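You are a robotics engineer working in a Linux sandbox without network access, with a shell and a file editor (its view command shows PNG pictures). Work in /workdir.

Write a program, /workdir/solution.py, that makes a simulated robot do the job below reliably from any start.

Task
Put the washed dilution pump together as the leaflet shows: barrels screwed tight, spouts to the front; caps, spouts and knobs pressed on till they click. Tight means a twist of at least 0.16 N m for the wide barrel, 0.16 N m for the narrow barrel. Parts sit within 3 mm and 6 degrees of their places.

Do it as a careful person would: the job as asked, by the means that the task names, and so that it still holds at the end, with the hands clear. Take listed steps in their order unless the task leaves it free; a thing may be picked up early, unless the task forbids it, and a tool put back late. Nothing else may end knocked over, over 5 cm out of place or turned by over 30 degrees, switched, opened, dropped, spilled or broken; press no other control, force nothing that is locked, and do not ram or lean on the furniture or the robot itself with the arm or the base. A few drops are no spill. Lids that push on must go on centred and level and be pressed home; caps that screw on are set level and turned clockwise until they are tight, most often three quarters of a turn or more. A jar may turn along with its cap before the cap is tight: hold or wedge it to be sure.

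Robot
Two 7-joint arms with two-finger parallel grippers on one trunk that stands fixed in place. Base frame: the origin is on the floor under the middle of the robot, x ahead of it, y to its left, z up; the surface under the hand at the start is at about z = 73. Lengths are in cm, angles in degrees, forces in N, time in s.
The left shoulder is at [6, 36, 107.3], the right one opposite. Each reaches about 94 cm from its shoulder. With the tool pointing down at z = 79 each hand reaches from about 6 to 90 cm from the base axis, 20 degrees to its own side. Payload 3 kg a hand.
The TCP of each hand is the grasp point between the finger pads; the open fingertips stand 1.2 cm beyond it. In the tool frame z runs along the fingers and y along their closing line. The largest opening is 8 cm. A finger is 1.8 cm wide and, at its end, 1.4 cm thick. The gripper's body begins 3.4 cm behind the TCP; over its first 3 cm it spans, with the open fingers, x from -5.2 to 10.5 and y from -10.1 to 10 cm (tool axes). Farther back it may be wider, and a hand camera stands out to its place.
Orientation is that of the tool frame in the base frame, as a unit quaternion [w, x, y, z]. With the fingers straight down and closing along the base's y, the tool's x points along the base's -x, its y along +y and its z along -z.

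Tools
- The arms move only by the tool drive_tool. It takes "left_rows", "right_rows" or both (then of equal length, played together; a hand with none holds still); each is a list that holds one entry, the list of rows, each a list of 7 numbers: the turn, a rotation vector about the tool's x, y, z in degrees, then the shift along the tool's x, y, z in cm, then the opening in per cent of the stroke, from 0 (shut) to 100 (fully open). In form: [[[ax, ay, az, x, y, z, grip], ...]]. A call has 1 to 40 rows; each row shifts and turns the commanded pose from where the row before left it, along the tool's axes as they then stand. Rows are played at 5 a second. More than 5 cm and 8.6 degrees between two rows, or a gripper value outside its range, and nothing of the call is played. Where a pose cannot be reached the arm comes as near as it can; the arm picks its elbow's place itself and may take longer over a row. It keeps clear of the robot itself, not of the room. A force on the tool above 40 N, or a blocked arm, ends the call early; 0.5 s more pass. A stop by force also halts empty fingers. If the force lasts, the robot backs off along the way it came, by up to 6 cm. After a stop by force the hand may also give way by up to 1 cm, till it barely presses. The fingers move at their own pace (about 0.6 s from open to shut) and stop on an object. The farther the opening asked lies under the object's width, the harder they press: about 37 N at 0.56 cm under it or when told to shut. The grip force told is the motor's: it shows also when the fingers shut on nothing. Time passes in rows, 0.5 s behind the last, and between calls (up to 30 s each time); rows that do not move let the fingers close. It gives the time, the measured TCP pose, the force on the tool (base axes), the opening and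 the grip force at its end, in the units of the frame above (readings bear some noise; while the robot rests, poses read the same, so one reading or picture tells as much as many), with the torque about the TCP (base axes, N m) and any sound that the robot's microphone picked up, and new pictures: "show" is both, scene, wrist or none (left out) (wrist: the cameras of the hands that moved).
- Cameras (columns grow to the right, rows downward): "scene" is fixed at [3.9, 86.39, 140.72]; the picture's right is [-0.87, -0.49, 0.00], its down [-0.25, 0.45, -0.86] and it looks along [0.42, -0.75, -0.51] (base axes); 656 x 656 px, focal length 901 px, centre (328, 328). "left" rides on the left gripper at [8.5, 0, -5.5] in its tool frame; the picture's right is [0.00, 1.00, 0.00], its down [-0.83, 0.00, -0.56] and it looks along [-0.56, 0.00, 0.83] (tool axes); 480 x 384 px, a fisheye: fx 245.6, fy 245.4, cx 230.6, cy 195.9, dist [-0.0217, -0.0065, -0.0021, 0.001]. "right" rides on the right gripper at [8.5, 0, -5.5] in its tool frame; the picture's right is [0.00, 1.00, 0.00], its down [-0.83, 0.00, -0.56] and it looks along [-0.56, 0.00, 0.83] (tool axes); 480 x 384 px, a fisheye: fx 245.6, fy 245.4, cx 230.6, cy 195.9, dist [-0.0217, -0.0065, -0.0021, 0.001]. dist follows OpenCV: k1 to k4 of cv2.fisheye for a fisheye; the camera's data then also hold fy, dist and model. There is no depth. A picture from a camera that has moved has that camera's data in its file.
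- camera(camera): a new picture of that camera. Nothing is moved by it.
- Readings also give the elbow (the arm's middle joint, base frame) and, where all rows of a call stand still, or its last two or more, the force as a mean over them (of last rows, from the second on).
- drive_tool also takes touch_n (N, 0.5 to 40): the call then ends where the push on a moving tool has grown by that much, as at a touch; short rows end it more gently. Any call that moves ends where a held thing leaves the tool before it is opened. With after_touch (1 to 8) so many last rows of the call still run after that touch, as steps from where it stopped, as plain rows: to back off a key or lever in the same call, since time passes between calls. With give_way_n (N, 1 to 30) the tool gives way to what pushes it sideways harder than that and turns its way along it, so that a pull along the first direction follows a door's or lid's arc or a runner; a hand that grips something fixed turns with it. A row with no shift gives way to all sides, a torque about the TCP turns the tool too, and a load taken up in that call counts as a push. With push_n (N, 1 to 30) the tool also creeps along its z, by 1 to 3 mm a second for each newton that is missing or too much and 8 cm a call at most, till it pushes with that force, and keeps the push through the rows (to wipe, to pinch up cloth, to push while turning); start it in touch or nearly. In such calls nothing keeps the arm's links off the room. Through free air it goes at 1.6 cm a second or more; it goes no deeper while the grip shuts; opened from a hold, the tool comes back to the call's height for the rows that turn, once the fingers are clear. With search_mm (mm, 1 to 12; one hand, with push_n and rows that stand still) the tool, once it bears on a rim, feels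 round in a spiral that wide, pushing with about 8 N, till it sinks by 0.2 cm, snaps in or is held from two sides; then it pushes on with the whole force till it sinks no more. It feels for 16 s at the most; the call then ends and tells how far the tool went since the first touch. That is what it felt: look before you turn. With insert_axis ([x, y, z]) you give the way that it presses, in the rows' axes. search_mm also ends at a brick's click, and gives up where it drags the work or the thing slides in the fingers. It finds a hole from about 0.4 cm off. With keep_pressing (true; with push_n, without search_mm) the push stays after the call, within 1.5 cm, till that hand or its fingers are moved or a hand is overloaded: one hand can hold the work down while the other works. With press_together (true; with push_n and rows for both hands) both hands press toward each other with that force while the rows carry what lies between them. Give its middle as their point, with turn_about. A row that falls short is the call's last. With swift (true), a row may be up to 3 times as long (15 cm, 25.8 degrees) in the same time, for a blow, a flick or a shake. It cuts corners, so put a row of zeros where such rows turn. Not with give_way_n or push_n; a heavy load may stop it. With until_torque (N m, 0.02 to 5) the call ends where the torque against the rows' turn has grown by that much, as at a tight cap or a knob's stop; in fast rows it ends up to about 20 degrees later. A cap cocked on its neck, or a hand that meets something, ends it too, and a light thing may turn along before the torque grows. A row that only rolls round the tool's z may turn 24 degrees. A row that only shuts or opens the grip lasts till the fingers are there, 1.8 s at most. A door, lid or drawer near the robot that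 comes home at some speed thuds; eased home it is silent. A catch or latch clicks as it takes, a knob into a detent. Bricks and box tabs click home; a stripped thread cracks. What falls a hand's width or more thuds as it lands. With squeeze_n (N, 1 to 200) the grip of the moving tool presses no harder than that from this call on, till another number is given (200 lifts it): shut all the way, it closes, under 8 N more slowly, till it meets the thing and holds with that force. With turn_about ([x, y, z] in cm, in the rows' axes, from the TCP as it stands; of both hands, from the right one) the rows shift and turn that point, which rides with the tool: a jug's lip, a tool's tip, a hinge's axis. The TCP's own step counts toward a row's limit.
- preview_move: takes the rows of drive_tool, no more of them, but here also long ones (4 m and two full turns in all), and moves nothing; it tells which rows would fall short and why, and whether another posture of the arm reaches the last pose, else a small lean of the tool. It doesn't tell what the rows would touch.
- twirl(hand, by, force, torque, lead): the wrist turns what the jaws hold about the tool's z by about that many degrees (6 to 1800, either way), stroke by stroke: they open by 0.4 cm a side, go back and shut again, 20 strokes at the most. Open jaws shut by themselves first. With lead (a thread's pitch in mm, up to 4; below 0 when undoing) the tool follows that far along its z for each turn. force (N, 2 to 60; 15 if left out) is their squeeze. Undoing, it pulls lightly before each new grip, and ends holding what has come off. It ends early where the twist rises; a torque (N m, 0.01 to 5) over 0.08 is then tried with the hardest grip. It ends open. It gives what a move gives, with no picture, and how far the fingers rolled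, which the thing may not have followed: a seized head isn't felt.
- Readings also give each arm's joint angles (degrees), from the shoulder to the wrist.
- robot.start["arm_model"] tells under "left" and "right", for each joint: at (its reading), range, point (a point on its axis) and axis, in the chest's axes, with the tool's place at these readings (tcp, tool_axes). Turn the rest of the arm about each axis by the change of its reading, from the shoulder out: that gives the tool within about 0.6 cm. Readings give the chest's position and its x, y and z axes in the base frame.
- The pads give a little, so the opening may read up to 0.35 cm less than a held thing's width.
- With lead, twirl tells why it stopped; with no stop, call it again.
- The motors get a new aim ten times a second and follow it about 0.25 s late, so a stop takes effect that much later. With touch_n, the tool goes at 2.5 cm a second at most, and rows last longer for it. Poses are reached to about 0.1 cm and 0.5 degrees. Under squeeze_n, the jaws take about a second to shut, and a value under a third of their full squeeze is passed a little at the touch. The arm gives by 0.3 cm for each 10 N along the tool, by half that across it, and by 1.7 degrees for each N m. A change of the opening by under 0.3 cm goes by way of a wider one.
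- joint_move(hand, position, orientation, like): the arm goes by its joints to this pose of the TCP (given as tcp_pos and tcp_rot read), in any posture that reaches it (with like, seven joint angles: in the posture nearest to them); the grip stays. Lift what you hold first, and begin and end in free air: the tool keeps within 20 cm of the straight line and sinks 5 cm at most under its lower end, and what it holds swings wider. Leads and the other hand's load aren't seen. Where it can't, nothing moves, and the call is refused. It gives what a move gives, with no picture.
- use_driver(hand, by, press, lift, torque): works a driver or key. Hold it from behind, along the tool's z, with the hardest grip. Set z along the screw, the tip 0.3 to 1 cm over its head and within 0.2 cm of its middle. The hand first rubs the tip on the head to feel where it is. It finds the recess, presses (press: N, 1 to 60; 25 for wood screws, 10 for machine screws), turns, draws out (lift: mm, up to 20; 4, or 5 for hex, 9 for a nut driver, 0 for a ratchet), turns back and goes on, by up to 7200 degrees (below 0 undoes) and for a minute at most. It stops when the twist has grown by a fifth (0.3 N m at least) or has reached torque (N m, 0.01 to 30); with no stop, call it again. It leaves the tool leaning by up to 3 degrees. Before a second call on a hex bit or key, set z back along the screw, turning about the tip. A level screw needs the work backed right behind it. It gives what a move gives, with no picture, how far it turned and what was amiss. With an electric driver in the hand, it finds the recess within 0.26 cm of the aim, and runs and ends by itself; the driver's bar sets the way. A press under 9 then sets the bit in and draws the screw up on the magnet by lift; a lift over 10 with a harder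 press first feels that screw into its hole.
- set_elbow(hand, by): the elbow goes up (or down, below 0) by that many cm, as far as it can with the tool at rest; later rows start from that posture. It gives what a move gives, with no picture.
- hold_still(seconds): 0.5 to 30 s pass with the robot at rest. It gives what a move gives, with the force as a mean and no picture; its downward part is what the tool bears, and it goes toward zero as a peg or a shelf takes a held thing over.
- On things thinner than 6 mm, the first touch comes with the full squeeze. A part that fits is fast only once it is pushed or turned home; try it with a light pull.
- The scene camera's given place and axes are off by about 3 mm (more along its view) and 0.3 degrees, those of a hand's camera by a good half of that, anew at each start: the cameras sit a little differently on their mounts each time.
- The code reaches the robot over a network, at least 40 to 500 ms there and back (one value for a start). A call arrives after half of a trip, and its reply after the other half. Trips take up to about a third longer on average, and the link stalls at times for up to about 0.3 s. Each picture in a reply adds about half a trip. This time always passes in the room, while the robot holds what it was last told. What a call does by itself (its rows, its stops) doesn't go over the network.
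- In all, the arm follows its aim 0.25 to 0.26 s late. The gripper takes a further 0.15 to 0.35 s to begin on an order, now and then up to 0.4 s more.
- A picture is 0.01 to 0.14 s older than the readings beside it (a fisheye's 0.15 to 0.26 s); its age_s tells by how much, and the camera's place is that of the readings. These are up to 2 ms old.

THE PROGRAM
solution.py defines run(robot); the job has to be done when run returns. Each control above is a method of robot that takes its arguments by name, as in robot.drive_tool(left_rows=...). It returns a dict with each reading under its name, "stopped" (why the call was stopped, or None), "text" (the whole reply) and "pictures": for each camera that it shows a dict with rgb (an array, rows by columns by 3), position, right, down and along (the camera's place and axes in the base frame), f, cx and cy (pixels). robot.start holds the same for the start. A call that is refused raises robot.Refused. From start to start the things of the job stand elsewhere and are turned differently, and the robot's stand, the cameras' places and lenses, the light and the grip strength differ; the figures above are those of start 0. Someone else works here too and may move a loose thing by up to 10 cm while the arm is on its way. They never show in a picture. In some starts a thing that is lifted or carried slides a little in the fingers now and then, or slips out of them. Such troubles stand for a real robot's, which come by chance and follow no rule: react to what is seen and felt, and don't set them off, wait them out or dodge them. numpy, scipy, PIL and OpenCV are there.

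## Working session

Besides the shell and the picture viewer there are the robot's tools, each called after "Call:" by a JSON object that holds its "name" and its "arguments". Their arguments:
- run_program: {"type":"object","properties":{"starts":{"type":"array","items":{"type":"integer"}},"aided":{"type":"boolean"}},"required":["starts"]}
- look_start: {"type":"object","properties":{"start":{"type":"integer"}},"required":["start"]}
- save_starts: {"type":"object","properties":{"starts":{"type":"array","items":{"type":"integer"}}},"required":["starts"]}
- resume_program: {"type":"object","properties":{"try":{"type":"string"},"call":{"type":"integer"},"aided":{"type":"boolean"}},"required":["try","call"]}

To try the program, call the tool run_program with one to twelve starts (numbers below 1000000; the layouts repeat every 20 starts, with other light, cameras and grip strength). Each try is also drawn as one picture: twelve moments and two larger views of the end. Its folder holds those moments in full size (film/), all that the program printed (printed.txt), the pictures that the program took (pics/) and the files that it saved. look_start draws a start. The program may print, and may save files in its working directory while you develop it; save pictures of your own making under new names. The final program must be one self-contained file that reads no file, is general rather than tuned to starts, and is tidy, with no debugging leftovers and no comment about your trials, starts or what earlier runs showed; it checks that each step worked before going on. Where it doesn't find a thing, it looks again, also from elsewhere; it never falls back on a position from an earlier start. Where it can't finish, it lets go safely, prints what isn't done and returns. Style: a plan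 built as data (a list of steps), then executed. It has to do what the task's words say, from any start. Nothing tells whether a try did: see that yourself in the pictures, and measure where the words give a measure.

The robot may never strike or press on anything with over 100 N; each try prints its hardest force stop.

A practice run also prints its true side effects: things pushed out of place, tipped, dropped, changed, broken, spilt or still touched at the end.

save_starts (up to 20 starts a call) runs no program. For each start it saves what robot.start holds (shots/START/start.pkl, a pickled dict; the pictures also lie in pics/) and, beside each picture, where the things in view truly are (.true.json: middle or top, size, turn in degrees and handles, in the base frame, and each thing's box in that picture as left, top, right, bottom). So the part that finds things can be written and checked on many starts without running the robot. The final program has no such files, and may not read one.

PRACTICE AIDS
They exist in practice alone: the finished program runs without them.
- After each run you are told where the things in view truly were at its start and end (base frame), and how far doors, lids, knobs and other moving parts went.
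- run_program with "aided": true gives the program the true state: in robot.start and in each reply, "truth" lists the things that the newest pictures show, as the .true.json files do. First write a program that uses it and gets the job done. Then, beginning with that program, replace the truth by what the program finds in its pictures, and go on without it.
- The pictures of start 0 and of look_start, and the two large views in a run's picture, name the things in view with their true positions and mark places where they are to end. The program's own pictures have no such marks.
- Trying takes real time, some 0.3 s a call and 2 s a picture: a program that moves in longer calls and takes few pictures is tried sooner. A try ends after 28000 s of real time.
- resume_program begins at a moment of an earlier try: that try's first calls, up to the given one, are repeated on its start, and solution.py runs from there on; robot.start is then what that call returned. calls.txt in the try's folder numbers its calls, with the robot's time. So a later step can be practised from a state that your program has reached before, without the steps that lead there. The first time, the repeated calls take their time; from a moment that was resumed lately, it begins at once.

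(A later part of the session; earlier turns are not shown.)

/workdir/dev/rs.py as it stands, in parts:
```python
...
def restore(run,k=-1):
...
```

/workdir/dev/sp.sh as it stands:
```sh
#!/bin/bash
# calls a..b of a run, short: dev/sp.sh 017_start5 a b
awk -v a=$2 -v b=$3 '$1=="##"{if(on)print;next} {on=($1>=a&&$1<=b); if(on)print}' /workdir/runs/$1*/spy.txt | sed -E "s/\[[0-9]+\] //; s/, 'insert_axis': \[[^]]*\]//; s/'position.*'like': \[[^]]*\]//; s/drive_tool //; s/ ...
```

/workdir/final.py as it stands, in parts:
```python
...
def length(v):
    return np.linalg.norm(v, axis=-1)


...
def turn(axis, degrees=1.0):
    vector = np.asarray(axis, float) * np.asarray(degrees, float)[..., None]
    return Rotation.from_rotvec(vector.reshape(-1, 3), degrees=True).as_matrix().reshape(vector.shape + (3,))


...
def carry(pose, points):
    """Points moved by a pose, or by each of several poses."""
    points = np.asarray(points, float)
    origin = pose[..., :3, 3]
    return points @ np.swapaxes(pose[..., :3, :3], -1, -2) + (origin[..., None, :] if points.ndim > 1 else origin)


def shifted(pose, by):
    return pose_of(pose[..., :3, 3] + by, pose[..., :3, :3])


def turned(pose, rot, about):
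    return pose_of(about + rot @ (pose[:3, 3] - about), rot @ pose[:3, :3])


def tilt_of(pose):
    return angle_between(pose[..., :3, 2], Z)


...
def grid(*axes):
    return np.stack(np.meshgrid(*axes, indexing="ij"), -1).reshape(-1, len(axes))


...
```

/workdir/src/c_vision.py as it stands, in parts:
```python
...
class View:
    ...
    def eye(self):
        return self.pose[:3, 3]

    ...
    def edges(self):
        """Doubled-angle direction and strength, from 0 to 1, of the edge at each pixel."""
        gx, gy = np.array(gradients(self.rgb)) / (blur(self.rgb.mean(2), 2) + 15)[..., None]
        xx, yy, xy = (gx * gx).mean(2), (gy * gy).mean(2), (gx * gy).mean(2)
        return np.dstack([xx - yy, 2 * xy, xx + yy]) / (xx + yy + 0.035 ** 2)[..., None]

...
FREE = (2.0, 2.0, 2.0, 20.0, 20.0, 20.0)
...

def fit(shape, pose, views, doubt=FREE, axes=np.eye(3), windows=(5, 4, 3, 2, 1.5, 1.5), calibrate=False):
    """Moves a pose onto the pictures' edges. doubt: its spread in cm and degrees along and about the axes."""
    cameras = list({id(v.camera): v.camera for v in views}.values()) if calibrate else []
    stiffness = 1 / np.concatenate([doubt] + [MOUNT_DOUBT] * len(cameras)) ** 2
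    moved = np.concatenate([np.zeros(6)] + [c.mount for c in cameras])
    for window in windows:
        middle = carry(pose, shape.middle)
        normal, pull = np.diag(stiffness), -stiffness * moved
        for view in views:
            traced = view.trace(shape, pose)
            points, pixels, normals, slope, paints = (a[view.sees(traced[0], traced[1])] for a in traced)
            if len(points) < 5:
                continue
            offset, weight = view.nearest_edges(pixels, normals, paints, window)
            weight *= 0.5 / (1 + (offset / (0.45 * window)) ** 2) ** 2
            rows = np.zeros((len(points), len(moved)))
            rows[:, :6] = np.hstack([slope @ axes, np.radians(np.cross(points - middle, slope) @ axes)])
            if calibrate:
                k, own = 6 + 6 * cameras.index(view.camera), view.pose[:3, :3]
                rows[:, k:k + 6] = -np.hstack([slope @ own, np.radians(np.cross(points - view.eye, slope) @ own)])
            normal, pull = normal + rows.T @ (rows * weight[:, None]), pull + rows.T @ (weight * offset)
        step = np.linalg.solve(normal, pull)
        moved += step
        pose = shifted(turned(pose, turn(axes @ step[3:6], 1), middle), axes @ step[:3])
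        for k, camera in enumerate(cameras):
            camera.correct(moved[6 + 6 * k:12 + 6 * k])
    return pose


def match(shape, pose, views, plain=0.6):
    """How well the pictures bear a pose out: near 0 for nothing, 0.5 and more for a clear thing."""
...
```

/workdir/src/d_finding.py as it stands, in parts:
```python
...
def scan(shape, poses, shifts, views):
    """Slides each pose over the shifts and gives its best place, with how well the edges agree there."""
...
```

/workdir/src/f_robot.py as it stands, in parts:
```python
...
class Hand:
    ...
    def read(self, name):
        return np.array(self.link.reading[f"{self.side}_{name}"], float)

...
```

```bash
cd /workdir && dev/sp.sh 017_start7 236 255 170; echo; dev/sp.sh 017_start8 202 213 170; echo; dev/sp.sh 017_start8 233 244 170; cat o1.txt o2.txt
```

```text
236 t858.8 {n: 1,show: wrist} r [80.67,-18.04,89.23] F[-0.7,0.4,-0.6] T[-0.01,-0.02,-0.03] o1.81 g0.0 
237 t861.7 joint_move {} r [77.57,-15.22,86.65] F[0.3,0.5,-0.1] T[-0.03,-0.01,-0.03] o1.81 g0.1 
238 t862.8 {n: 1,show: wrist} r [77.57,-15.18,86.66] F[0.7,0.4,1.0] T[0.01,0.01,0.01] o1.81 g0.0 
## recognise spout 4 5.3s [(72,right),(73,right)] (at [ 82.44 -15.18 77.34] err [-0.06 -0.08 0.24] tilt 4/7,(0.59))
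## pairing 0.2s inf False
## holds 3.1s 30
## pairing 0.2s 12.3 True
## take right cost 7.9 tilt 4 yaw -106 pitch 0 w 0.5 [ 82.3 -14.81 80.35]
239 t877.2 {n: 9} r [77.63,-15.23,102.63] F[0.3,-0.6,0.1] T[0.02,0.0,0.0] o1.81 g0.0 
240 t880.3 joint_move {} r [82.18,-14.71,104.74] F[-0.8,0.4,-0.5] T[0.0,0.01,0.02] o1.81 g0.0 
241 t885.4 {n: 21,touch_n: 4.0} r [82.28,-14.62,94.25] F[0.2,0.8,0.7] T[0.05,0.0,0.01] o1.81 g0.0 
242 t890.4 {n: 21,touch_n: 4.0} r [82.32,-14.59,84.73] F[-0.3,0.5,-0.2] T[0.04,0.01,0.01] o1.81 g0.0 
243 t891.6 {n: 2,show: wrist} r [82.32,-14.59,84.73] F[0.0,-0.9,0.6] T[-0.01,0.03,0.01] o1.81 g0.1 
244 t895.4 {n: 13,touch_n: 4} r [82.35,-14.78,80.33] F[1.1,-0.1,-0.4] T[-0.01,-0.02,0.01] o1.81 g0.0 
245 t896.8 {n: 1} r [82.35,-14.8,80.33] F[-0.1,-0.8,-0.2] T[-0.01,-0.02,0.02] o0.49 g34.2 
246 t899.0 {n: 7} r [82.38,-14.79,83.34] F[-0.5,-0.4,-0.9] T[-0.03,0.01,-0.01] o0.49 g33.8 
247 t902.3 {n: 11} r [82.32,-14.81,103.37] F[0.3,0.0,-0.2] T[0.01,0.02,-0.02] o0.0 g25.6 heard: thud
## the spout slipped from the fingers
248 t904.0 joint_move {} r [82.32,-14.79,103.35] F[-0.3,0.7,-0.4] T[0.01,0.04,-0.02] o0.0 g24.6 stopped (right hand): the held thing left the tool
## the right hand did not get there: stopped (right hand): the held thing left the tool
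249 t907.7 joint_move {} r [75.18,-14.83,99.72] F[-0.4,-0.3,-0.5] T[-0.03,0.0,0.02] o0.0 g25.1 
250 t909.5 {n: 5} r [75.1,-14.73,91.74] F[0.6,-0.7,-0.4] T[0.0,-0.04,0.01] o0.0 g25.0 
251 t910.5 {n: 1,show: wrist} r [75.1,-14.73,91.75] F[-0.5,0.5,-0.6] T[0.02,-0.02,0.0] o0.0 g24.9 
252 t914.2 joint_move {} r [82.33,-20.86,90.01] F[0.3,-0.8,0.6] T[-0.04,-0.01,0.0] o0.0 g25.0 
253 t915.2 {n: 1,show: wrist} r [82.33,-20.85,90.03] F[0.3,-0.4,0.1] T[-0.03,0.02,-0.01] o0.0 g25.5 
## recognise spout 4 5.0s [(75,right),(76,right)] (at [ 85.17 -22.29 74.84] err [-0.33 0.01 0.24] tilt 97/115,(0.43))
254 t922.7 joint_move {} r [79.08,-25.77,86.21] F[1.0,1.1,-0.5] T[0.01,0.02,0.02] o0.0 g25.3 
255 t923.7 {n: 1,show: wrist} r [79.16,-25.75,86.17] F[0.5,-0.3,-0.3] T[0.01,0.0,-0.02] o0.0 g25.1 
## recognise spout 4 4.7s [(76,right),(77,right)] (at [ 85.14 -22.23 74.61] err [-0.36 0.07 0.01] tilt 96/115,(0.43))
## pairing 0.0s inf False
## pairing 0.0s inf False
## there is no room to take the spout

202 t599.3 joint_move {} r [76.62,-18.72,86.19] F[-0.3,0.7,-0.4] T[0.0,0.02,0.0] o7.2 g0.0 
203 t600.7 {n: 2,show: wrist} r [76.62,-18.71,86.2] F[0.0,0.2,0.4] T[0.01,-0.01,0.0] o4.2 g0.1 
204 t604.3 {n: 14,touch_n: 4} r [76.53,-18.62,81.46] F[0.1,0.4,-0.7] T[0.0,0.02,0.03] o4.2 g0.0 
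205 t605.5 {n: 1} r [76.53,-18.62,81.45] F[-0.1,0.5,-0.2] T[0.03,0.03,-0.01] o2.88 g30.6 
206 t607.5 {n: 7} r [76.52,-18.62,84.45] F[0.8,0.9,-0.2] T[0.01,0.0,-0.02] o0.0 g24.4 
## the narrow barrel slipped from the fingers
207 t608.6 joint_move {} r [76.52,-18.67,84.45] F[0.3,-0.1,-0.2] T[0.0,-0.01,0.0] o0.0 g24.6 stopped (right hand): the held thing left the tool
## the right hand did not get there: stopped (right hand): the held thing left the tool
208 t610.4 joint_move {} r [70.31,-22.27,91.73] F[-0.6,0.0,-0.8] T[-0.02,0.01,0.02] o0.0 g24.1 
209 t611.3 {n: 1,show: wrist} r [70.31,-22.26,91.71] F[-0.6,-0.7,-0.6] T[0.02,0.02,0.01] o0.0 g23.8 
210 t614.5 joint_move {} r [79.55,-23.85,90.05] F[0.4,0.5,0.2] T[-0.03,-0.04,0.0] o0.0 g24.3 
211 t615.3 {n: 1,show: wrist} r [79.54,-23.87,90.09] F[-0.3,0.5,0.5] T[0.02,-0.02,0.0] o0.0 g24.2 
## recognise narrow barrel 4 1.7s [(62,right),(63,right)] (at [ 76.66 -18.74 78.03] err [0.06 0.06 0.03] tilt 0/0,(0.69))
## take right cost 0.0 tilt 0 yaw 185 pitch 0 w 2.9 [ 76.65 -18.74 81.28]
212 t620.3 joint_move {} r [76.67,-18.76,86.12] F[0.2,-0.1,0.1] T[-0.04,0.0,-0.01] o0.0 g24.2 
213 t621.9 {n: 2,show: wrist} r [76.65,-18.76,86.15] F[0.7,-0.4,0.1] T[0.02,0.01,0.01] o4.24 g0.2 

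233 t762.6 joint_move {} l [59.66,37.96,87.13] F[0.1,-0.5,0.3] T[-0.03,-0.01,-0.03] o4.47 g0.1 
234 t764.0 {n: 2,show: wrist} l [59.66,37.96,87.13] F[-0.8,0.9,0.1] T[0.0,0.02,-0.02] o2.16 g0.0 
235 t768.1 {n: 16,touch_n: 4} l [59.59,37.98,81.28] F[0.0,-0.4,0.0] T[-0.03,0.01,0.01] o2.16 g0.0 
236 t769.3 {n: 1} l [59.58,37.98,81.29] F[-0.1,0.1,-0.1] T[-0.04,0.03,0.0] o0.94 g31.0 
237 t771.3 {n: 7} l [59.59,37.97,84.38] F[-0.2,-0.3,2.6] T[0.01,-0.02,0.0] o0.0 g24.3 
## the wide plunger slipped from the fingers
238 t772.5 joint_move {} l [59.57,37.96,84.38] F[-0.3,-0.2,3.1] T[-0.01,0.03,0.0] o0.0 g23.9 stopped (left hand): the held thing left the tool
## the left hand did not get there: stopped (left hand): the held thing left the tool
239 t773.9 joint_move {} l [59.61,30.74,91.73] F[0.3,-0.4,-0.6] T[0.01,0.03,-0.02] o0.0 g24.3 
240 t774.7 {n: 1,show: wrist} l [59.59,30.83,91.72] F[0.0,-0.2,0.1] T[0.03,0.02,-0.02] o0.0 g24.0 
241 t778.1 joint_move {} l [53.54,37.96,90.1] F[0.1,0.4,-0.6] T[0.02,0.01,0.0] o0.0 g24.9 
242 t778.9 {n: 1,show: wrist} l [53.55,37.95,90.1] F[0.3,0.0,0.3] T[0.02,0.0,0.0] o0.0 g24.1 
## recognise wide plunger 4 2.0s [(70,left),(71,left)] (at [59.73 37.94 78.6 ] err [0.03 0.04 0.1 ] tilt 1/0,(0.75))
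## take left cost 0.1 tilt 1 yaw 84 pitch 0 w 0.9 [59.7 37.94 81.28]
243 t784.5 joint_move {} l [59.66,37.92,87.17] F[0.5,-0.7,0.1] T[0.01,0.02,0.0] o0.0 g24.2 
244 t785.7 {n: 2,show: wrist} l [59.65,37.91,87.17] F[0.5,0.9,-0.3] T[-0.03,0.0,0.01] o2.22 g0.1 
0 47s {} 2 9147 [ 86. -13.  73.] ['knob [-0.2 -0.1 -0.1] tilt 1/180']
1 34s {} 2 8968 [87. -6. 73.] ['knob [-0.1  0.1 -0.1] tilt 2/180']
2 43s {} 2 5951 [93. -1. 73.] ['wide plunger [ 0.7 -0.2  0.1] tilt 2/15']
5 34s {} 2 9098 [84. -3. 73.] []
```

```bash
cd /workdir && cp -r src /tmp/src_bak2 && python3 - <<'P'
import re
def sub(f,a,b,n=1):
    s=open(f).read(); assert a in s,(f,a); open(f,'w').write(s.replace(a,b,n))
c='src/c_vision.py'
sub(c,'''def fit(shape, pose, views, doubt=FREE, axes=np.eye(3), windows=(5, 4, 3, 2, 1.5, 1.5), calibrate=False):
    """Moves a pose onto the pictures' edges. doubt: its spread in cm and degrees along and about the axes."""''',
'''def fit(shape, pose, views, doubt=FREE, axes=np.eye(3), windows=(5, 4, 3, 2, 1.5, 1.5), calibrate=False, pivot=None):
    """Moves a pose onto the pictures' edges. doubt: its spread in cm and degrees along and about the axes."""''')
sub(c,"        middle = carry(pose, shape.middle)\n        normal, pull","        middle = carry(pose, shape.middle) if pivot is None else pivot\n        normal, pull")
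P
cat > t2.py <<'P'
from dev.rs import *
cv2.setNumThreads(1)
KINDS={st.kind.name:st.kind for st in PLAN}
rng=np.random.default_rng(0)
out=[]
for run in sys.argv[1:]:
    F,W,P,S,V,states,records=restore(run)
    for r in records:
        if r[0]!='measure': continue
        k=KINDS[r[1]]; v=V(r[2])[0]; shape=k.shape; before=v.tool@r[3]; axes=v.tool[:3,:3]; piv=v.tool[:3,3]
        T=[t for t in v.truth or [] if t['name']==NAMES.get(k.name,k.name)]
        if not T: continue
        T=min(T,key=lambda t:length(t['centre']-carry(before,shape.middle)))
        def cands(b):
            slid=[turned(b,turn(axes[:,1],a),piv) for a in range(-30,31,6)]
            shifts=grid(np.linspace(-0.9,0.9,13),[0],np.linspace(-0.6,1.5,15))@axes.T
            ps=[b]+[fit(shape,p,[v],(0.15,0.03,0.15,0.7,5,0.7),axes,pivot=piv) for p in (b,scan(shape,slid if not k.is_ball else [b],shifts,[v])[0][1])]
            return [(match(shape,p,[v]),length(carry(p,shape.hull)-carry(b,shape.hull)).max(),length(carry(p,shape.middle)-T['centre']),tilt_of(p),length(carry(p,shape.hull)-carry(before,shape.hull)).max()) for p in ps]
        a=cands(before)
        b2=shifted(before,0.6*Z); b=cands(b2)
        b3=turned(before,turn(axes[:,1],rng.choice([-10,10])),piv); c=cands(b3)
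        out.append((run,k.name,r[2],T['tilt'],a,b,c))
        f=lambda a:' '.join(f'{m:.2f}/{d:.1f}/{e:.1f}' for m,d,e,t,o in a)
        print(run[4:],k.name[:12].ljust(12),f(a),'|',f(b),'|',f(c),flush=True)
pickle.dump(out,open(f'v/meas_{sys.argv[1]}.pkl','wb'))
P
export OMP_NUM_THREADS=1; python3 t2.py 017_start0 017_start14 017_start5 017_start7 017_start8 017_start9 | sort -k2,3 -s; cat o1.txt o2.txt
```

```text
start0 blue cage    0.65/0.0/0.1 0.72/0.1/0.2 0.73/0.1/0.1 | 0.13/0.0/0.7 0.17/0.1/0.7 0.68/1.0/0.3 | 0.43/0.0/0.4 0.72/0.4/0.2 0.67/0.8/0.3
start14 blue cage    0.71/0.0/0.1 0.72/0.1/0.1 0.72/0.1/0.1 | 0.10/0.0/0.7 0.12/0.1/0.7 0.59/0.6/0.7 | 0.44/0.0/0.3 0.73/0.6/0.1 0.55/1.0/0.8
start5 blue cage    0.69/0.0/0.2 0.77/0.1/0.2 0.77/0.1/0.2 | 0.11/0.0/0.7 0.12/0.2/0.8 0.67/1.0/0.3 | 0.46/0.0/0.2 0.76/0.6/0.3 0.68/0.6/0.3
start7 blue cage    0.52/0.0/0.0 0.62/0.2/0.1 0.55/0.4/0.4 | 0.20/0.0/0.6 0.21/0.1/0.6 0.55/0.6/0.4 | 0.44/0.0/0.3 0.64/0.4/0.1 0.50/1.2/0.9
start8 blue cage    0.58/0.0/0.2 0.77/0.1/0.2 0.71/0.4/0.6 | 0.26/0.0/0.7 0.37/0.2/0.7 0.72/0.3/0.5 | 0.49/0.0/0.2 0.51/0.0/0.1 0.71/0.7/0.6
start8 blue cage    0.48/0.0/0.2 0.52/0.1/0.2 0.54/0.8/0.5 | 0.30/0.0/0.8 0.42/0.1/0.7 0.55/1.1/0.3 | 0.07/0.0/0.2 0.50/0.5/0.2 0.55/1.1/0.8
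start9 blue cage    0.71/0.0/0.1 0.77/0.1/0.1 0.75/0.3/0.2 | 0.07/0.0/0.7 0.36/0.6/0.8 0.58/1.3/0.7 | 0.60/0.0/0.2 0.77/0.4/0.1 0.52/1.1/0.9
start0 blue cap     0.54/0.0/0.1 0.69/0.2/0.2 0.19/1.2/0.9 | 0.27/0.0/0.7 0.51/0.3/0.5 0.33/1.4/0.5 | 0.24/0.0/0.2 0.46/0.2/0.2 0.24/1.0/0.7
start14 blue cap     0.33/0.0/0.1 0.50/0.1/0.2 0.24/1.3/0.6 | 0.23/0.0/0.7 0.27/0.3/0.7 0.29/1.6/0.4 | 0.23/0.0/0.2 0.26/0.1/0.1 0.29/1.3/0.5
start5 blue cap     0.51/0.0/0.2 0.50/0.1/0.2 0.55/0.6/0.4 | 0.30/0.0/0.7 0.40/0.3/0.6 0.32/1.6/0.6 | 0.24/0.0/0.3 0.34/0.2/0.2 0.17/1.8/0.7
start7 blue cap     0.51/0.0/0.1 0.59/0.2/0.1 0.30/1.1/0.9 | 0.20/0.0/0.7 0.21/0.1/0.7 0.33/1.3/0.7 | 0.36/0.0/0.1 0.63/0.5/0.2 0.29/1.6/1.0
start8 blue cap     0.23/0.0/0.2 0.52/0.2/0.0 0.36/0.8/0.6 | 0.08/0.0/0.6 0.19/0.2/0.5 0.32/1.5/0.9 | 0.17/0.0/0.1 0.26/0.2/0.1 0.38/1.0/0.4
start9 blue cap     0.48/0.0/0.1 0.49/0.1/0.2 0.41/0.8/0.7 | 0.07/0.0/0.7 0.10/0.2/0.7 0.26/1.6/1.0 | 0.36/0.0/0.3 0.51/0.3/0.3 0.50/0.4/0.1
start0 handle bar   0.41/0.0/0.1 0.61/0.1/0.1 0.46/0.9/0.7 | 0.21/0.0/0.6 0.31/0.2/0.5 0.41/1.2/0.7 | 0.08/0.0/0.2 0.12/0.1/0.2 0.57/1.4/0.3
start14 handle bar   0.60/0.0/0.1 0.61/0.1/0.1 0.44/0.8/0.8 | 0.11/0.0/0.6 0.27/0.3/0.4 0.62/0.6/0.1 | 0.01/0.0/0.1 0.08/0.3/0.1 0.51/1.4/0.0
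start14 knob         0.56/0.0/0.0 0.59/0.1/0.0 0.33/0.7/0.6 | 0.23/0.0/0.6 0.27/0.1/0.6 0.41/0.7/0.5 | 0.49/0.0/0.2 0.55/0.2/0.1 0.33/0.7/0.7
start8 knob         0.56/0.0/0.0 0.58/0.1/0.0 0.60/0.8/0.4 | 0.21/0.0/0.6 0.22/0.1/0.5 0.59/1.1/0.4 | 0.48/0.0/0.2 0.53/0.1/0.2 0.60/0.7/0.3
start0 knob         0.58/0.0/0.1 0.69/0.1/0.1 0.58/0.9/0.8 | 0.23/0.0/0.5 0.34/0.3/0.5 0.47/1.2/0.5 | 0.40/0.0/0.2 0.66/0.3/0.1 0.46/1.3/1.0
start14 knob         0.62/0.0/0.0 0.62/0.1/0.1 0.54/0.5/0.4 | 0.18/0.0/0.6 0.19/0.1/0.6 0.47/1.2/0.6 | 0.51/0.0/0.1 0.58/0.2/0.2 0.40/0.8/0.8
start0 large ball   0.28/0.0/0.0 0.38/0.0/0.1 0.28/0.5/0.5 | -0.00/0.0/0.6 -0.01/0.0/0.6 0.28/1.0/0.5 | 0.19/0.0/0.1 0.34/0.1/0.0 0.15/1.1/1.0
start14 large ball   0.28/0.0/0.1 0.43/0.1/0.1 0.29/1.0/1.0 | 0.08/0.0/0.6 0.07/0.0/0.6 0.29/1.5/1.0 | 0.34/0.0/0.1 0.42/0.0/0.1 0.31/0.8/0.7
start5 large ball   0.32/0.0/0.1 0.46/0.1/0.1 0.20/0.9/0.7 | 0.03/0.0/0.7 0.04/0.0/0.6 0.20/1.3/0.7 | 0.45/0.0/0.1 0.46/0.0/0.1 0.12/1.1/1.0
start7 large ball   -0.01/0.0/0.1 0.43/0.2/0.1 0.29/0.5/0.5 | 0.03/0.0/0.5 0.03/0.0/0.5 0.16/0.7/1.1 | 0.00/0.0/0.1 0.07/0.1/0.1 0.22/0.7/0.8
start8 large ball   0.43/0.0/0.0 0.48/0.0/0.1 0.42/0.9/0.9 | 0.02/0.0/0.6 0.06/0.0/0.6 0.44/0.8/0.9 | 0.43/0.0/0.1 0.46/0.0/0.1 0.45/0.7/0.6
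start9 large ball   0.36/0.0/0.1 0.39/0.0/0.1 0.22/0.5/0.5 | 0.07/0.0/0.6 0.07/0.0/0.6 0.39/0.7/0.2 | 0.29/0.0/0.1 0.39/0.0/0.1 0.33/0.3/0.2
start0 narrow barre 0.47/0.0/0.1 0.54/0.3/0.2 0.49/0.6/0.6 | 0.43/0.0/0.6 0.44/0.1/0.6 0.15/2.0/1.1 | 0.04/0.0/0.5 0.16/0.2/0.4 0.32/1.6/1.0
start14 narrow barre 0.51/0.0/0.1 0.53/0.1/0.2 0.49/0.7/0.8 | 0.37/0.0/0.7 0.36/0.1/0.7 0.11/2.0/0.9 | 0.25/0.0/0.6 0.27/0.1/0.6 0.23/2.4/0.9
start5 narrow barre 0.52/0.0/0.1 0.53/0.1/0.2 0.52/0.0/0.1 | 0.42/0.0/0.7 0.44/0.2/0.7 0.51/0.8/0.4 | 0.05/0.0/0.6 0.22/0.3/0.4 0.48/1.9/0.7
start7 narrow barre 0.51/0.0/0.1 0.54/0.2/0.3 0.54/0.2/0.3 | 0.37/0.0/0.7 0.43/0.3/0.8 0.14/2.0/1.0 | 0.21/0.0/0.7 0.28/0.3/0.7 0.47/1.3/0.2
start8 narrow barre 0.41/0.0/0.1 0.46/0.1/0.1 0.24/1.1/1.0 | 0.27/0.0/0.6 0.35/0.2/0.6 0.33/1.1/1.5 | 0.23/0.0/0.6 0.25/0.1/0.6 0.37/1.1/0.6
start9 narrow barre 0.44/0.0/0.1 0.50/0.2/0.3 0.51/0.7/0.7 | 0.38/0.0/0.7 0.41/0.1/0.7 0.50/0.8/0.9 | 0.23/0.0/0.6 0.25/0.2/0.7 0.52/1.3/0.7
start0 narrow plung 0.46/0.0/0.2 0.55/0.1/0.2 0.43/1.2/0.8 | 0.32/0.0/0.7 0.43/0.4/0.7 0.36/1.5/0.8 | 0.23/0.0/0.4 0.28/0.1/0.4 0.47/1.5/0.7
start14 narrow plung 0.59/0.0/0.2 0.62/0.1/0.2 0.45/1.3/1.0 | 0.39/0.0/0.8 0.43/0.1/0.8 0.38/1.9/1.0 | 0.31/0.0/0.5 0.36/0.1/0.5 0.37/2.6/1.3
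start14 narrow plung 0.52/0.0/0.1 0.55/0.1/0.1 0.44/2.1/1.3 | 0.36/0.0/0.7 0.48/0.3/0.7 0.51/2.2/0.7 | 0.30/0.0/0.4 0.32/0.0/0.4 0.44/1.9/0.7
start5 narrow plung 0.55/0.0/0.1 0.63/0.1/0.2 0.48/1.1/0.8 | 0.38/0.0/0.7 0.45/0.1/0.7 0.63/1.0/0.3 | 0.27/0.0/0.4 0.31/0.1/0.5 0.57/1.4/0.6
start7 narrow plung 0.40/0.0/0.1 0.55/0.1/0.1 0.47/1.9/1.2 | 0.27/0.0/0.6 0.42/0.2/0.6 0.38/1.5/1.1 | 0.23/0.0/0.5 0.27/0.1/0.6 0.40/1.5/1.4
start8 narrow plung 0.56/0.0/0.1 0.56/0.0/0.1 0.45/0.5/0.5 | 0.37/0.0/0.7 0.39/0.0/0.7 0.51/2.2/0.6 | 0.21/0.0/0.4 0.23/0.1/0.4 0.43/1.1/0.7
start9 narrow plung 0.43/0.0/0.1 0.46/0.1/0.1 0.42/1.1/1.0 | 0.33/0.0/0.7 0.42/0.3/0.7 0.46/1.0/0.2 | 0.23/0.0/0.5 0.22/0.1/0.5 0.43/1.6/0.3
start0 orange cage  0.55/0.0/0.1 0.71/0.1/0.1 0.47/1.1/1.0 | 0.02/0.0/0.6 0.04/0.1/0.6 0.47/1.6/1.0 | 0.42/0.0/0.4 0.64/0.4/0.2 0.62/0.7/0.6
start14 orange cage  0.37/0.0/0.1 0.41/0.0/0.1 0.38/1.2/1.0 | 0.04/0.0/0.7 0.05/0.1/0.7 0.37/1.1/0.5 | 0.27/0.0/0.3 0.33/0.1/0.2 0.33/1.6/1.1
start5 orange cage  0.69/0.0/0.1 0.74/0.1/0.1 0.73/0.4/0.4 | 0.03/0.0/0.6 0.08/0.1/0.6 0.50/0.9/1.1 | 0.56/0.0/0.3 0.65/0.4/0.1 0.74/0.5/0.2
start7 orange cage  0.62/0.0/0.2 0.66/0.0/0.1 0.60/0.7/0.5 | 0.19/0.0/0.7 0.25/0.2/0.7 0.66/0.7/0.1 | 0.53/0.0/0.2 0.61/0.2/0.2 0.66/0.5/0.2
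start8 orange cage  0.56/0.0/0.3 0.68/0.2/0.2 0.45/1.1/0.8 | -0.00/0.0/0.8 0.00/0.1/0.8 0.66/0.9/0.2 | 0.38/0.0/0.6 0.60/0.4/0.4 0.45/1.6/0.8
start9 orange cage  0.65/0.0/0.0 0.68/0.1/0.1 0.58/0.9/0.9 | 0.03/0.0/0.6 0.04/0.1/0.6 0.68/0.6/0.1 | 0.50/0.0/0.3 0.51/0.1/0.4 0.67/0.6/0.2
start0 orange cap   0.50/0.0/0.1 0.61/0.3/0.2 0.18/1.3/1.2 | 0.23/0.0/0.6 0.66/0.3/0.4 0.60/0.5/0.2 | 0.33/0.0/0.3 0.62/0.6/0.2 0.32/1.2/0.8
start14 orange cap   0.36/0.0/0.2 0.46/0.1/0.2 0.30/1.5/1.0 | 0.18/0.0/0.7 0.38/0.4/0.5 0.37/1.3/0.2 | 0.20/0.0/0.3 0.46/0.4/0.2 0.32/2.2/1.3
start7 orange cap   0.59/0.0/0.1 0.80/0.1/0.2 0.45/1.5/1.3 | 0.06/0.0/0.6 0.21/0.2/0.5 0.50/1.6/1.0 | 0.36/0.0/0.3 0.79/0.4/0.3 0.49/1.7/1.0
start8 orange cap   0.51/0.0/0.0 0.59/0.1/0.1 0.68/0.4/0.2 | 0.45/0.0/0.6 0.62/0.4/0.5 0.16/1.1/1.4 | 0.55/0.0/0.1 0.59/0.2/0.2 0.58/1.3/0.8
start9 orange cap   0.43/0.0/0.1 0.56/0.3/0.2 0.41/1.0/1.0 | 0.04/0.0/0.6 0.04/0.1/0.6 0.37/1.3/0.9 | 0.33/0.0/0.2 0.53/0.4/0.1 0.42/0.7/0.7
start0 small ball   0.33/0.0/0.1 0.39/0.0/0.1 0.44/0.9/1.0 | 0.41/0.0/0.6 0.41/0.0/0.6 0.22/1.1/1.6 | 0.23/0.0/0.2 0.23/0.1/0.2 0.42/0.5/0.4
start14 small ball   0.54/0.0/0.0 0.55/0.0/0.0 0.29/1.1/1.1 | 0.28/0.0/0.6 0.33/0.0/0.6 0.16/1.0/1.6 | 0.16/0.0/0.2 0.54/0.2/0.1 0.51/0.3/0.3
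start5 small ball   0.07/0.0/0.1 0.09/0.0/0.1 0.19/1.5/1.5 | -0.08/0.0/0.6 -0.06/0.0/0.6 0.18/1.5/1.0 | 0.01/0.0/0.2 0.09/0.1/0.2 0.15/1.6/1.7
start5 small ball   0.10/0.0/1.7 0.12/0.0/1.7 0.35/0.4/1.7 | 0.39/0.0/1.3 0.43/0.0/1.3 0.35/0.4/1.7 | 0.21/0.0/1.6 0.31/0.2/1.6 0.42/0.8/1.4
start5 small ball   -0.07/0.0/2.6 -0.00/0.2/2.6 0.24/1.7/4.3 | 0.12/0.0/2.1 0.11/0.1/2.1 0.14/0.3/1.8 | 0.11/0.0/2.6 0.13/0.0/2.6 0.14/0.2/2.5
start5 small ball   -0.02/0.0/4.2 0.00/0.1/4.2 0.08/0.9/4.2 | -0.07/0.0/3.7 -0.06/0.1/3.7 0.08/0.7/4.4 | 0.08/0.0/4.3 0.08/0.1/4.2 0.08/0.1/4.2
start5 small ball   -0.02/0.0/5.7 -0.03/0.1/5.7 0.03/1.1/4.9 | 0.01/0.0/5.1 0.01/0.0/5.1 0.03/0.8/4.5 | 0.02/0.0/5.7 0.02/0.1/5.7 0.02/0.9/6.1
start5 small ball   0.03/0.0/0.1 0.15/0.1/0.2 0.20/1.5/1.6 | -0.08/0.0/0.5 -0.06/0.0/0.6 0.20/1.6/1.2 | 0.13/0.0/0.2 0.19/0.0/0.3 0.19/1.4/1.6
start7 small ball   0.09/0.0/0.1 0.24/0.1/0.1 0.32/0.9/1.0 | -0.09/0.0/0.5 -0.09/0.0/0.5 0.16/1.6/1.2 | -0.05/0.0/0.1 0.07/0.1/0.1 0.32/1.0/1.0
start8 small ball   0.13/0.0/0.1 0.24/0.1/0.1 0.44/0.3/0.3 | 0.04/0.0/0.5 0.05/0.0/0.5 0.22/0.8/1.1 | 0.11/0.0/0.2 0.12/0.0/0.2 0.44/0.3/0.3
start9 small ball   0.22/0.0/0.0 0.34/0.1/0.0 0.43/1.7/1.7 | 0.00/0.0/0.6 0.08/0.0/0.6 0.30/1.8/1.5 | 0.15/0.0/0.2 0.34/0.1/0.1 0.40/1.8/1.7
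start14 spout        0.25/0.0/0.1 0.54/0.5/0.4 0.30/2.4/2.2 | 0.11/0.0/0.6 0.25/0.1/0.6 0.39/2.3/1.5 | 0.16/0.0/0.5 0.22/0.2/0.6 0.29/3.2/2.1
start7 spout        0.28/0.0/0.0 0.57/0.3/0.2 0.18/2.5/2.2 | 0.11/0.0/0.6 0.34/0.1/0.6 0.38/2.2/1.4 | 0.14/0.0/0.5 0.26/0.1/0.5 0.21/3.5/2.2
start8 spout        0.37/0.0/0.3 0.41/0.3/0.2 0.53/0.8/0.5 | 0.37/0.0/0.4 0.39/0.1/0.3 0.54/1.2/0.4 | 0.27/0.0/0.5 0.28/0.1/0.5 0.54/2.0/0.8
start14 spout        0.40/0.0/0.3 0.69/0.2/0.2 0.50/1.6/1.5 | 0.30/0.0/0.9 0.38/0.2/0.8 0.50/1.7/0.8 | 0.36/0.0/0.6 0.46/0.1/0.7 0.52/1.6/1.3
start0 spout        0.50/0.0/0.1 0.55/0.2/0.1 0.53/0.7/0.5 | 0.27/0.0/0.6 0.37/0.1/0.5 0.46/1.1/0.8 | 0.27/0.0/0.5 0.48/0.5/0.2 0.31/0.8/0.8
start8 spout        0.51/0.0/0.5 0.52/0.1/0.4 0.55/0.7/0.2 | 0.43/0.0/0.2 0.42/0.3/0.3 0.57/0.7/0.1 | 0.38/0.0/0.5 0.40/0.3/0.6 0.55/1.1/0.6
start9 spout        0.56/0.0/0.1 0.61/0.3/0.1 0.36/1.4/1.3 | 0.37/0.0/0.6 0.34/0.2/0.5 0.61/1.0/0.5 | 0.35/0.0/0.5 0.45/0.2/0.4 0.63/1.2/0.6
start9 spout        0.64/0.0/0.2 0.66/0.2/0.3 0.66/0.6/0.5 | 0.37/0.0/0.7 0.41/0.1/0.7 0.65/1.0/0.7 | 0.44/0.0/0.5 0.55/0.2/0.4 0.67/0.6/0.4
start0 spout        0.75/0.0/0.1 0.76/0.1/0.1 0.76/0.2/0.2 | 0.35/0.0/0.6 0.39/0.1/0.6 0.49/1.0/1.2 | 0.37/0.0/0.4 0.37/0.1/0.5 0.76/1.2/0.2
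start0 wide barrel  0.49/0.0/0.0 0.52/0.1/0.0 0.17/1.4/1.3 | 0.45/0.0/0.6 0.47/0.0/0.6 0.30/1.1/0.2 | -0.06/0.0/0.6 -0.03/0.1/0.6 0.21/1.7/1.1
start14 wide barrel  0.47/0.0/0.1 0.62/0.2/0.1 0.09/1.3/1.3 | 0.30/0.0/0.6 0.46/0.3/0.6 0.24/1.4/0.8 | 0.23/0.0/0.6 0.22/0.0/0.6 0.32/1.8/0.7
start14 wide barrel  0.30/0.0/0.2 0.49/0.2/0.2 0.22/1.7/1.5 | 0.31/0.0/0.7 0.43/0.1/0.7 0.29/2.2/0.6 | -0.06/0.0/0.7 -0.04/0.1/0.7 0.27/2.0/1.3
start5 wide barrel  0.41/0.0/0.2 0.46/0.2/0.1 0.48/0.9/0.6 | 0.37/0.0/0.8 0.42/0.2/0.6 0.34/1.0/0.8 | -0.05/0.0/0.5 -0.02/0.1/0.5 0.40/1.2/0.4
start7 wide barrel  0.47/0.0/0.1 0.51/0.1/0.1 0.29/0.7/0.7 | 0.40/0.0/0.7 0.42/0.1/0.7 0.29/1.0/1.2 | 0.21/0.0/0.5 0.21/0.1/0.5 0.31/1.4/0.7
start8 wide barrel  0.41/0.0/0.1 0.52/0.1/0.1 0.25/0.9/0.8 | 0.40/0.0/0.7 0.47/0.1/0.7 0.41/0.8/0.8 | 0.22/0.0/0.5 0.22/0.1/0.5 0.34/1.5/0.6
start9 wide barrel  0.53/0.0/0.1 0.54/0.1/0.0 0.29/0.8/0.8 | 0.47/0.0/0.7 0.47/0.1/0.6 0.05/2.1/1.1 | 0.21/0.0/0.7 0.21/0.1/0.7 0.14/2.9/1.3
start0 wide plunger 0.56/0.0/0.1 0.66/0.2/0.3 0.21/1.3/1.2 | 0.32/0.0/0.7 0.48/0.3/0.7 0.31/1.6/1.0 | 0.18/0.0/0.5 0.21/0.1/0.4 0.32/1.5/0.9
start14 wide plunger 0.46/0.0/0.1 0.50/0.2/0.2 0.35/1.2/0.6 | 0.24/0.0/0.7 0.52/0.4/0.6 0.26/1.6/1.1 | 0.15/0.0/0.4 0.18/0.1/0.4 0.31/1.9/0.9
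start5 wide plunger 0.58/0.0/0.2 0.62/0.1/0.3 0.34/1.4/1.2 | 0.31/0.0/0.8 0.34/0.1/0.8 0.28/1.6/0.6 | 0.21/0.0/0.5 0.21/0.1/0.5 0.41/1.6/0.9
start7 wide plunger 0.55/0.0/0.1 0.67/0.2/0.2 0.60/0.5/0.2 | 0.35/0.0/0.7 0.41/0.1/0.7 0.51/0.9/1.4 | 0.22/0.0/0.4 0.23/0.1/0.4 0.57/1.5/0.3
start8 wide plunger 0.07/0.0/0.2 0.35/0.3/0.2 0.23/1.9/0.8 | 0.07/0.0/0.8 0.24/0.3/0.7 0.15/3.3/1.6 | 0.11/0.0/0.6 0.18/0.1/0.6 0.22/3.3/0.9
start9 wide plunger 0.22/0.0/0.2 0.23/0.1/0.2 0.25/2.1/0.9 | 0.23/0.0/0.7 0.26/0.1/0.7 0.13/1.5/0.8 | 0.19/0.0/0.4 0.19/0.2/0.3 0.25/3.3/0.9
0 47s {} 2 9147 [ 86. -13.  73.] ['knob [-0.2 -0.1 -0.1] tilt 1/180']
1 34s {} 2 8968 [87. -6. 73.] ['knob [-0.1  0.1 -0.1] tilt 2/180']
10 36s {} 2 7604 [85.  2. 73.] ['wide plunger [ 1.  -0.   0.4] tilt 3/23', 'knob [ 0.1  0.  -0.1] tilt 4/83']
3 36s {} 2 8019 [97. -7. 73.] []
4 35s {} 2 8601 [ 87. -10.  73.] ['small ball [  9.1 -14.4  -0.3] tilt 0/0', 'orange cage [-0.3 -0.1  0.4] tilt 3/108']
17 35s {} 2 7310 [96. -6. 73.] ['orange cap [-0.1  0.1 -0.1] tilt 7/22']
11 39s {'spout': 5} 2 8248 [87. -6. 73.] []
2 43s {} 2 5951 [93. -1. 73.] ['wide plunger [ 0.7 -0.2  0.1] tilt 2/15']
5 34s {} 2 9098 [84. -3. 73.] []
6 35s {} 2 10101 [ 85. -16.  73.] ['small ball [0.1 0.1 0.7] tilt 0/0']
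7 36s {} 2 8948 [89. -7. 73.] []
8 36s {} 2 8420 [ 86. -11.  73.] ['blue cage [0.1 0.1 0.4] tilt 2/128', 'orange cap [-0.1  0.1 -0. ] tilt 10/24']
12 37s {} 2 9282 [84. -5. 73.] []
13 40s {} 2 8568 [92. -6. 73.] []
```

```bash
cd /workdir && python3 - <<'P'
s=open('t2.py').read()
a=s.index("            slid=["); b=s.index("            return [(match")
s=s[:a]+'''            slid=[shifted(turned(b,turn(axes[:,1],a),piv),-d*Z) for a in (range(-24,25,4) if shape.reach>3.5 else [0]) for d in (0,0.4,0.8)]
            shifts=grid(np.linspace(-0.15,0.15,3),[0],np.linspace(-0.2,0.2,5))@axes.T
            D=(0.15,0.03,0.15,0.7,3,0.7); w=(3,2,1.5,1.5)
            far=[fit(shape,p,[v],D,axes,w,pivot=piv) for _,p in scan(shape,slid,shifts,[v])[:3]]
            ps=[b,fit(shape,b,[v],D,axes,pivot=piv),max(far,key=lambda p:match(shape,p,[v]))]
'''+s[b:]
s=s.replace("        f=lambda a:' '.join(f'{m:.2f}/{d:.1f}/{e:.1f}' for m,d,e,t,o in a)\n        print(run[4:],k.name[:12].ljust(12),f(a),'|',f(b),'|',f(c),flush=True)\n","")
s+='''
for name in KINDS:
    R=[o for o in out if o[1]==name and o[4][0][2]<1]
    f=lambda i:' '.join(f'{o[i][2][0]-o[i][1][0]:+.2f}:{o[i][2][0]:.1f}:{o[i][2][4]:.1f}' for o in R)
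    print(name); print('  true',f(4)); print('  slid',f(5))
    if KINDS[name].shape.reach>3.5: print('  piv ',f(6))
'''
open('t2.py','w').write(s)
P
export OMP_NUM_THREADS=1; time python3 t2.py 017_start0 017_start14 017_start5 017_start7 017_start8 017_start9; tail -n 4 o1.txt o2.txt
```

```text
large ball
  true -0.02:0.4:0.2 -0.05:0.4:0.3 +0.00:0.5:0.2 +0.00:0.4:0.2 +0.02:0.5:0.2 +0.01:0.4:0.2
  slid +0.37:0.4:0.2 +0.33:0.4:0.1 +0.43:0.5:0.1 +0.40:0.4:0.2 +0.41:0.5:0.1 +0.32:0.4:0.0
small ball
  true +0.00:0.4:0.3 +0.05:0.6:0.6 +0.10:0.2:0.6 +0.08:0.2:0.3 +0.06:0.3:0.2 +0.19:0.4:0.2 +0.01:0.3:0.3
  slid +0.01:0.4:0.3 +0.26:0.6:0.3 +0.26:0.2:0.4 +0.27:0.2:0.4 +0.38:0.3:0.2 +0.39:0.4:0.3 +0.27:0.3:0.2
blue cage
  true +0.00:0.7:0.2 +0.00:0.7:0.1 -0.00:0.8:0.1 +0.02:0.6:0.1 -0.00:0.8:0.2 +0.03:0.6:0.6 -0.01:0.8:0.1
  slid +0.55:0.7:0.1 +0.61:0.7:0.1 +0.64:0.8:0.1 +0.43:0.6:0.1 +0.41:0.8:0.1 +0.20:0.5:0.4 +0.49:0.8:0.1
orange cage
  true -0.01:0.7:0.1 -0.02:0.4:0.2 -0.01:0.7:0.3 -0.02:0.6:0.2 -0.02:0.7:0.3 -0.00:0.7:0.2
  slid +0.67:0.7:0.1 +0.34:0.4:0.2 +0.69:0.7:0.2 +0.46:0.7:0.2 +0.73:0.7:0.2 +0.65:0.7:0.2
wide barrel
  true -0.00:0.5:0.1 -0.08:0.5:0.4 -0.09:0.4:0.3 +0.00:0.5:0.3 -0.01:0.5:0.1 -0.09:0.4:0.5 -0.00:0.5:0.1
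  slid +0.05:0.5:0.1 +0.09:0.5:0.3 -0.06:0.4:0.5 +0.06:0.5:0.3 +0.09:0.5:0.1 +0.04:0.5:0.1 +0.06:0.5:0.1
  piv  +0.52:0.5:0.2 +0.35:0.6:0.3 +0.42:0.4:0.3 +0.50:0.5:0.3 +0.30:0.5:0.1 +0.24:0.5:0.3 +0.31:0.5:0.2
narrow barrel
  true -0.04:0.5:0.1 +0.01:0.5:0.2 -0.01:0.5:0.0 -0.01:0.5:0.2 -0.01:0.5:0.2 +0.03:0.5:0.3
  slid +0.06:0.5:0.1 +0.19:0.5:0.2 +0.08:0.5:0.0 +0.08:0.5:0.4 +0.11:0.5:0.2 +0.11:0.5:0.3
  piv  +0.32:0.5:0.4 +0.25:0.5:0.3 +0.30:0.5:0.2 +0.23:0.5:0.2 +0.17:0.4:0.3 +0.25:0.5:0.3
wide plunger
  true -0.04:0.6:0.4 +0.02:0.5:0.5 -0.01:0.6:0.3 -0.01:0.7:0.3 -0.13:0.2:1.8 +0.07:0.3:1.2
  slid +0.21:0.7:0.3 +0.04:0.5:0.5 +0.28:0.6:0.1 +0.24:0.7:0.3 -0.02:0.2:2.1 +0.05:0.3:2.3
  piv  +0.43:0.6:0.3 +0.36:0.5:0.4 +0.41:0.6:0.3 +0.43:0.7:0.2 +0.04:0.2:2.0 +0.12:0.3:0.9
narrow plunger
  true -0.03:0.5:0.1 -0.00:0.6:0.1 +0.01:0.6:0.2 -0.01:0.6:0.1 -0.01:0.5:0.2 +0.01:0.6:0.2 +0.05:0.5:0.2
  slid +0.08:0.5:0.5 +0.20:0.6:0.1 +0.10:0.6:0.3 +0.17:0.6:0.1 +0.12:0.5:0.2 +0.18:0.6:0.2 +0.05:0.5:0.4
  piv  +0.23:0.5:0.2 +0.24:0.6:0.2 +0.25:0.6:0.2 +0.31:0.6:0.3 +0.27:0.5:0.3 +0.34:0.6:0.2 +0.26:0.5:0.3
blue cap
  true -0.01:0.7:0.2 -0.11:0.4:0.2 -0.00:0.5:0.1 +0.03:0.6:0.2 -0.06:0.5:0.2 +0.01:0.5:0.2
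  slid +0.17:0.7:0.2 +0.15:0.4:0.1 +0.08:0.5:0.2 +0.39:0.6:0.1 +0.27:0.5:0.2 +0.41:0.5:0.2
orange cap
  true -0.04:0.6:0.2 -0.08:0.4:0.2 -0.05:0.8:0.2 +0.00:0.6:0.2 -0.08:0.5:0.1
  slid -0.01:0.7:0.5 +0.04:0.4:0.1 +0.59:0.8:0.1 +0.00:0.6:0.7 +0.49:0.5:0.2
spout
  true -0.00:0.6:0.3 -0.00:0.8:0.2 -0.01:0.5:1.0 -0.09:0.6:0.3 -0.07:0.5:1.2 +0.16:0.6:0.9 +0.02:0.5:0.5 -0.01:0.6:0.2 +0.03:0.7:0.2
  slid +0.14:0.5:0.2 +0.35:0.7:0.2 +0.28:0.5:1.1 +0.20:0.6:0.3 +0.21:0.6:1.2 +0.16:0.6:0.9 +0.14:0.5:0.9 +0.24:0.6:0.2 +0.27:0.7:0.1
  piv  +0.13:0.6:0.3 +0.38:0.8:0.1 +0.33:0.5:1.3 +0.12:0.6:0.2 +0.26:0.5:1.3 +0.28:0.6:0.8 +0.13:0.5:0.7 +0.14:0.6:0.4 +0.12:0.7:0.2
handle bar
  true +0.01:0.6:0.2 +0.04:0.7:0.1
  slid +0.31:0.6:0.2 +0.39:0.7:0.1
  piv  +0.49:0.6:0.3 +0.57:0.7:0.1
knob
  true -0.02:0.7:0.2 +0.02:0.6:0.1 +0.00:0.6:0.2 +0.00:0.6:0.2
  slid +0.42:0.7:0.1 +0.45:0.6:0.1 +0.32:0.6:0.1 +0.36:0.6:0.2
==> o1.txt <==
17 35s {} 2 7310 [96. -6. 73.] ['orange cap [-0.1  0.1 -0.1] tilt 7/22']
11 39s {'spout': 5} 2 8248 [87. -6. 73.] []
16 49s {'wide plunger': 5} 2 7844 [96. -6. 73.] []
18 48s {'wide plunger': 5, 'spout': 6} 2 8374 [50. 14. 73.] ['wide plunger [0.  0.8 0.2] tilt 2/17', 'knob [ 0.   0.  -0.1] tilt 2/180', 'knob [ 0.1 -0.  -0.2] tilt 6/149']

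==> o2.txt <==
12 37s {} 2 9282 [84. -5. 73.] []
13 40s {} 2 8568 [92. -6. 73.] []
14 51s {'wide plunger': 5} 2 9155 [86. -8. 73.] []
15 47s {'spout': 6} 2 8837 [ 92. -15.  73.] ['blue cage [ 0.2  0.  -0.1] tilt 4/58']
real	1m11.118s
user	0m44.919s
sys	0m2.893s
```

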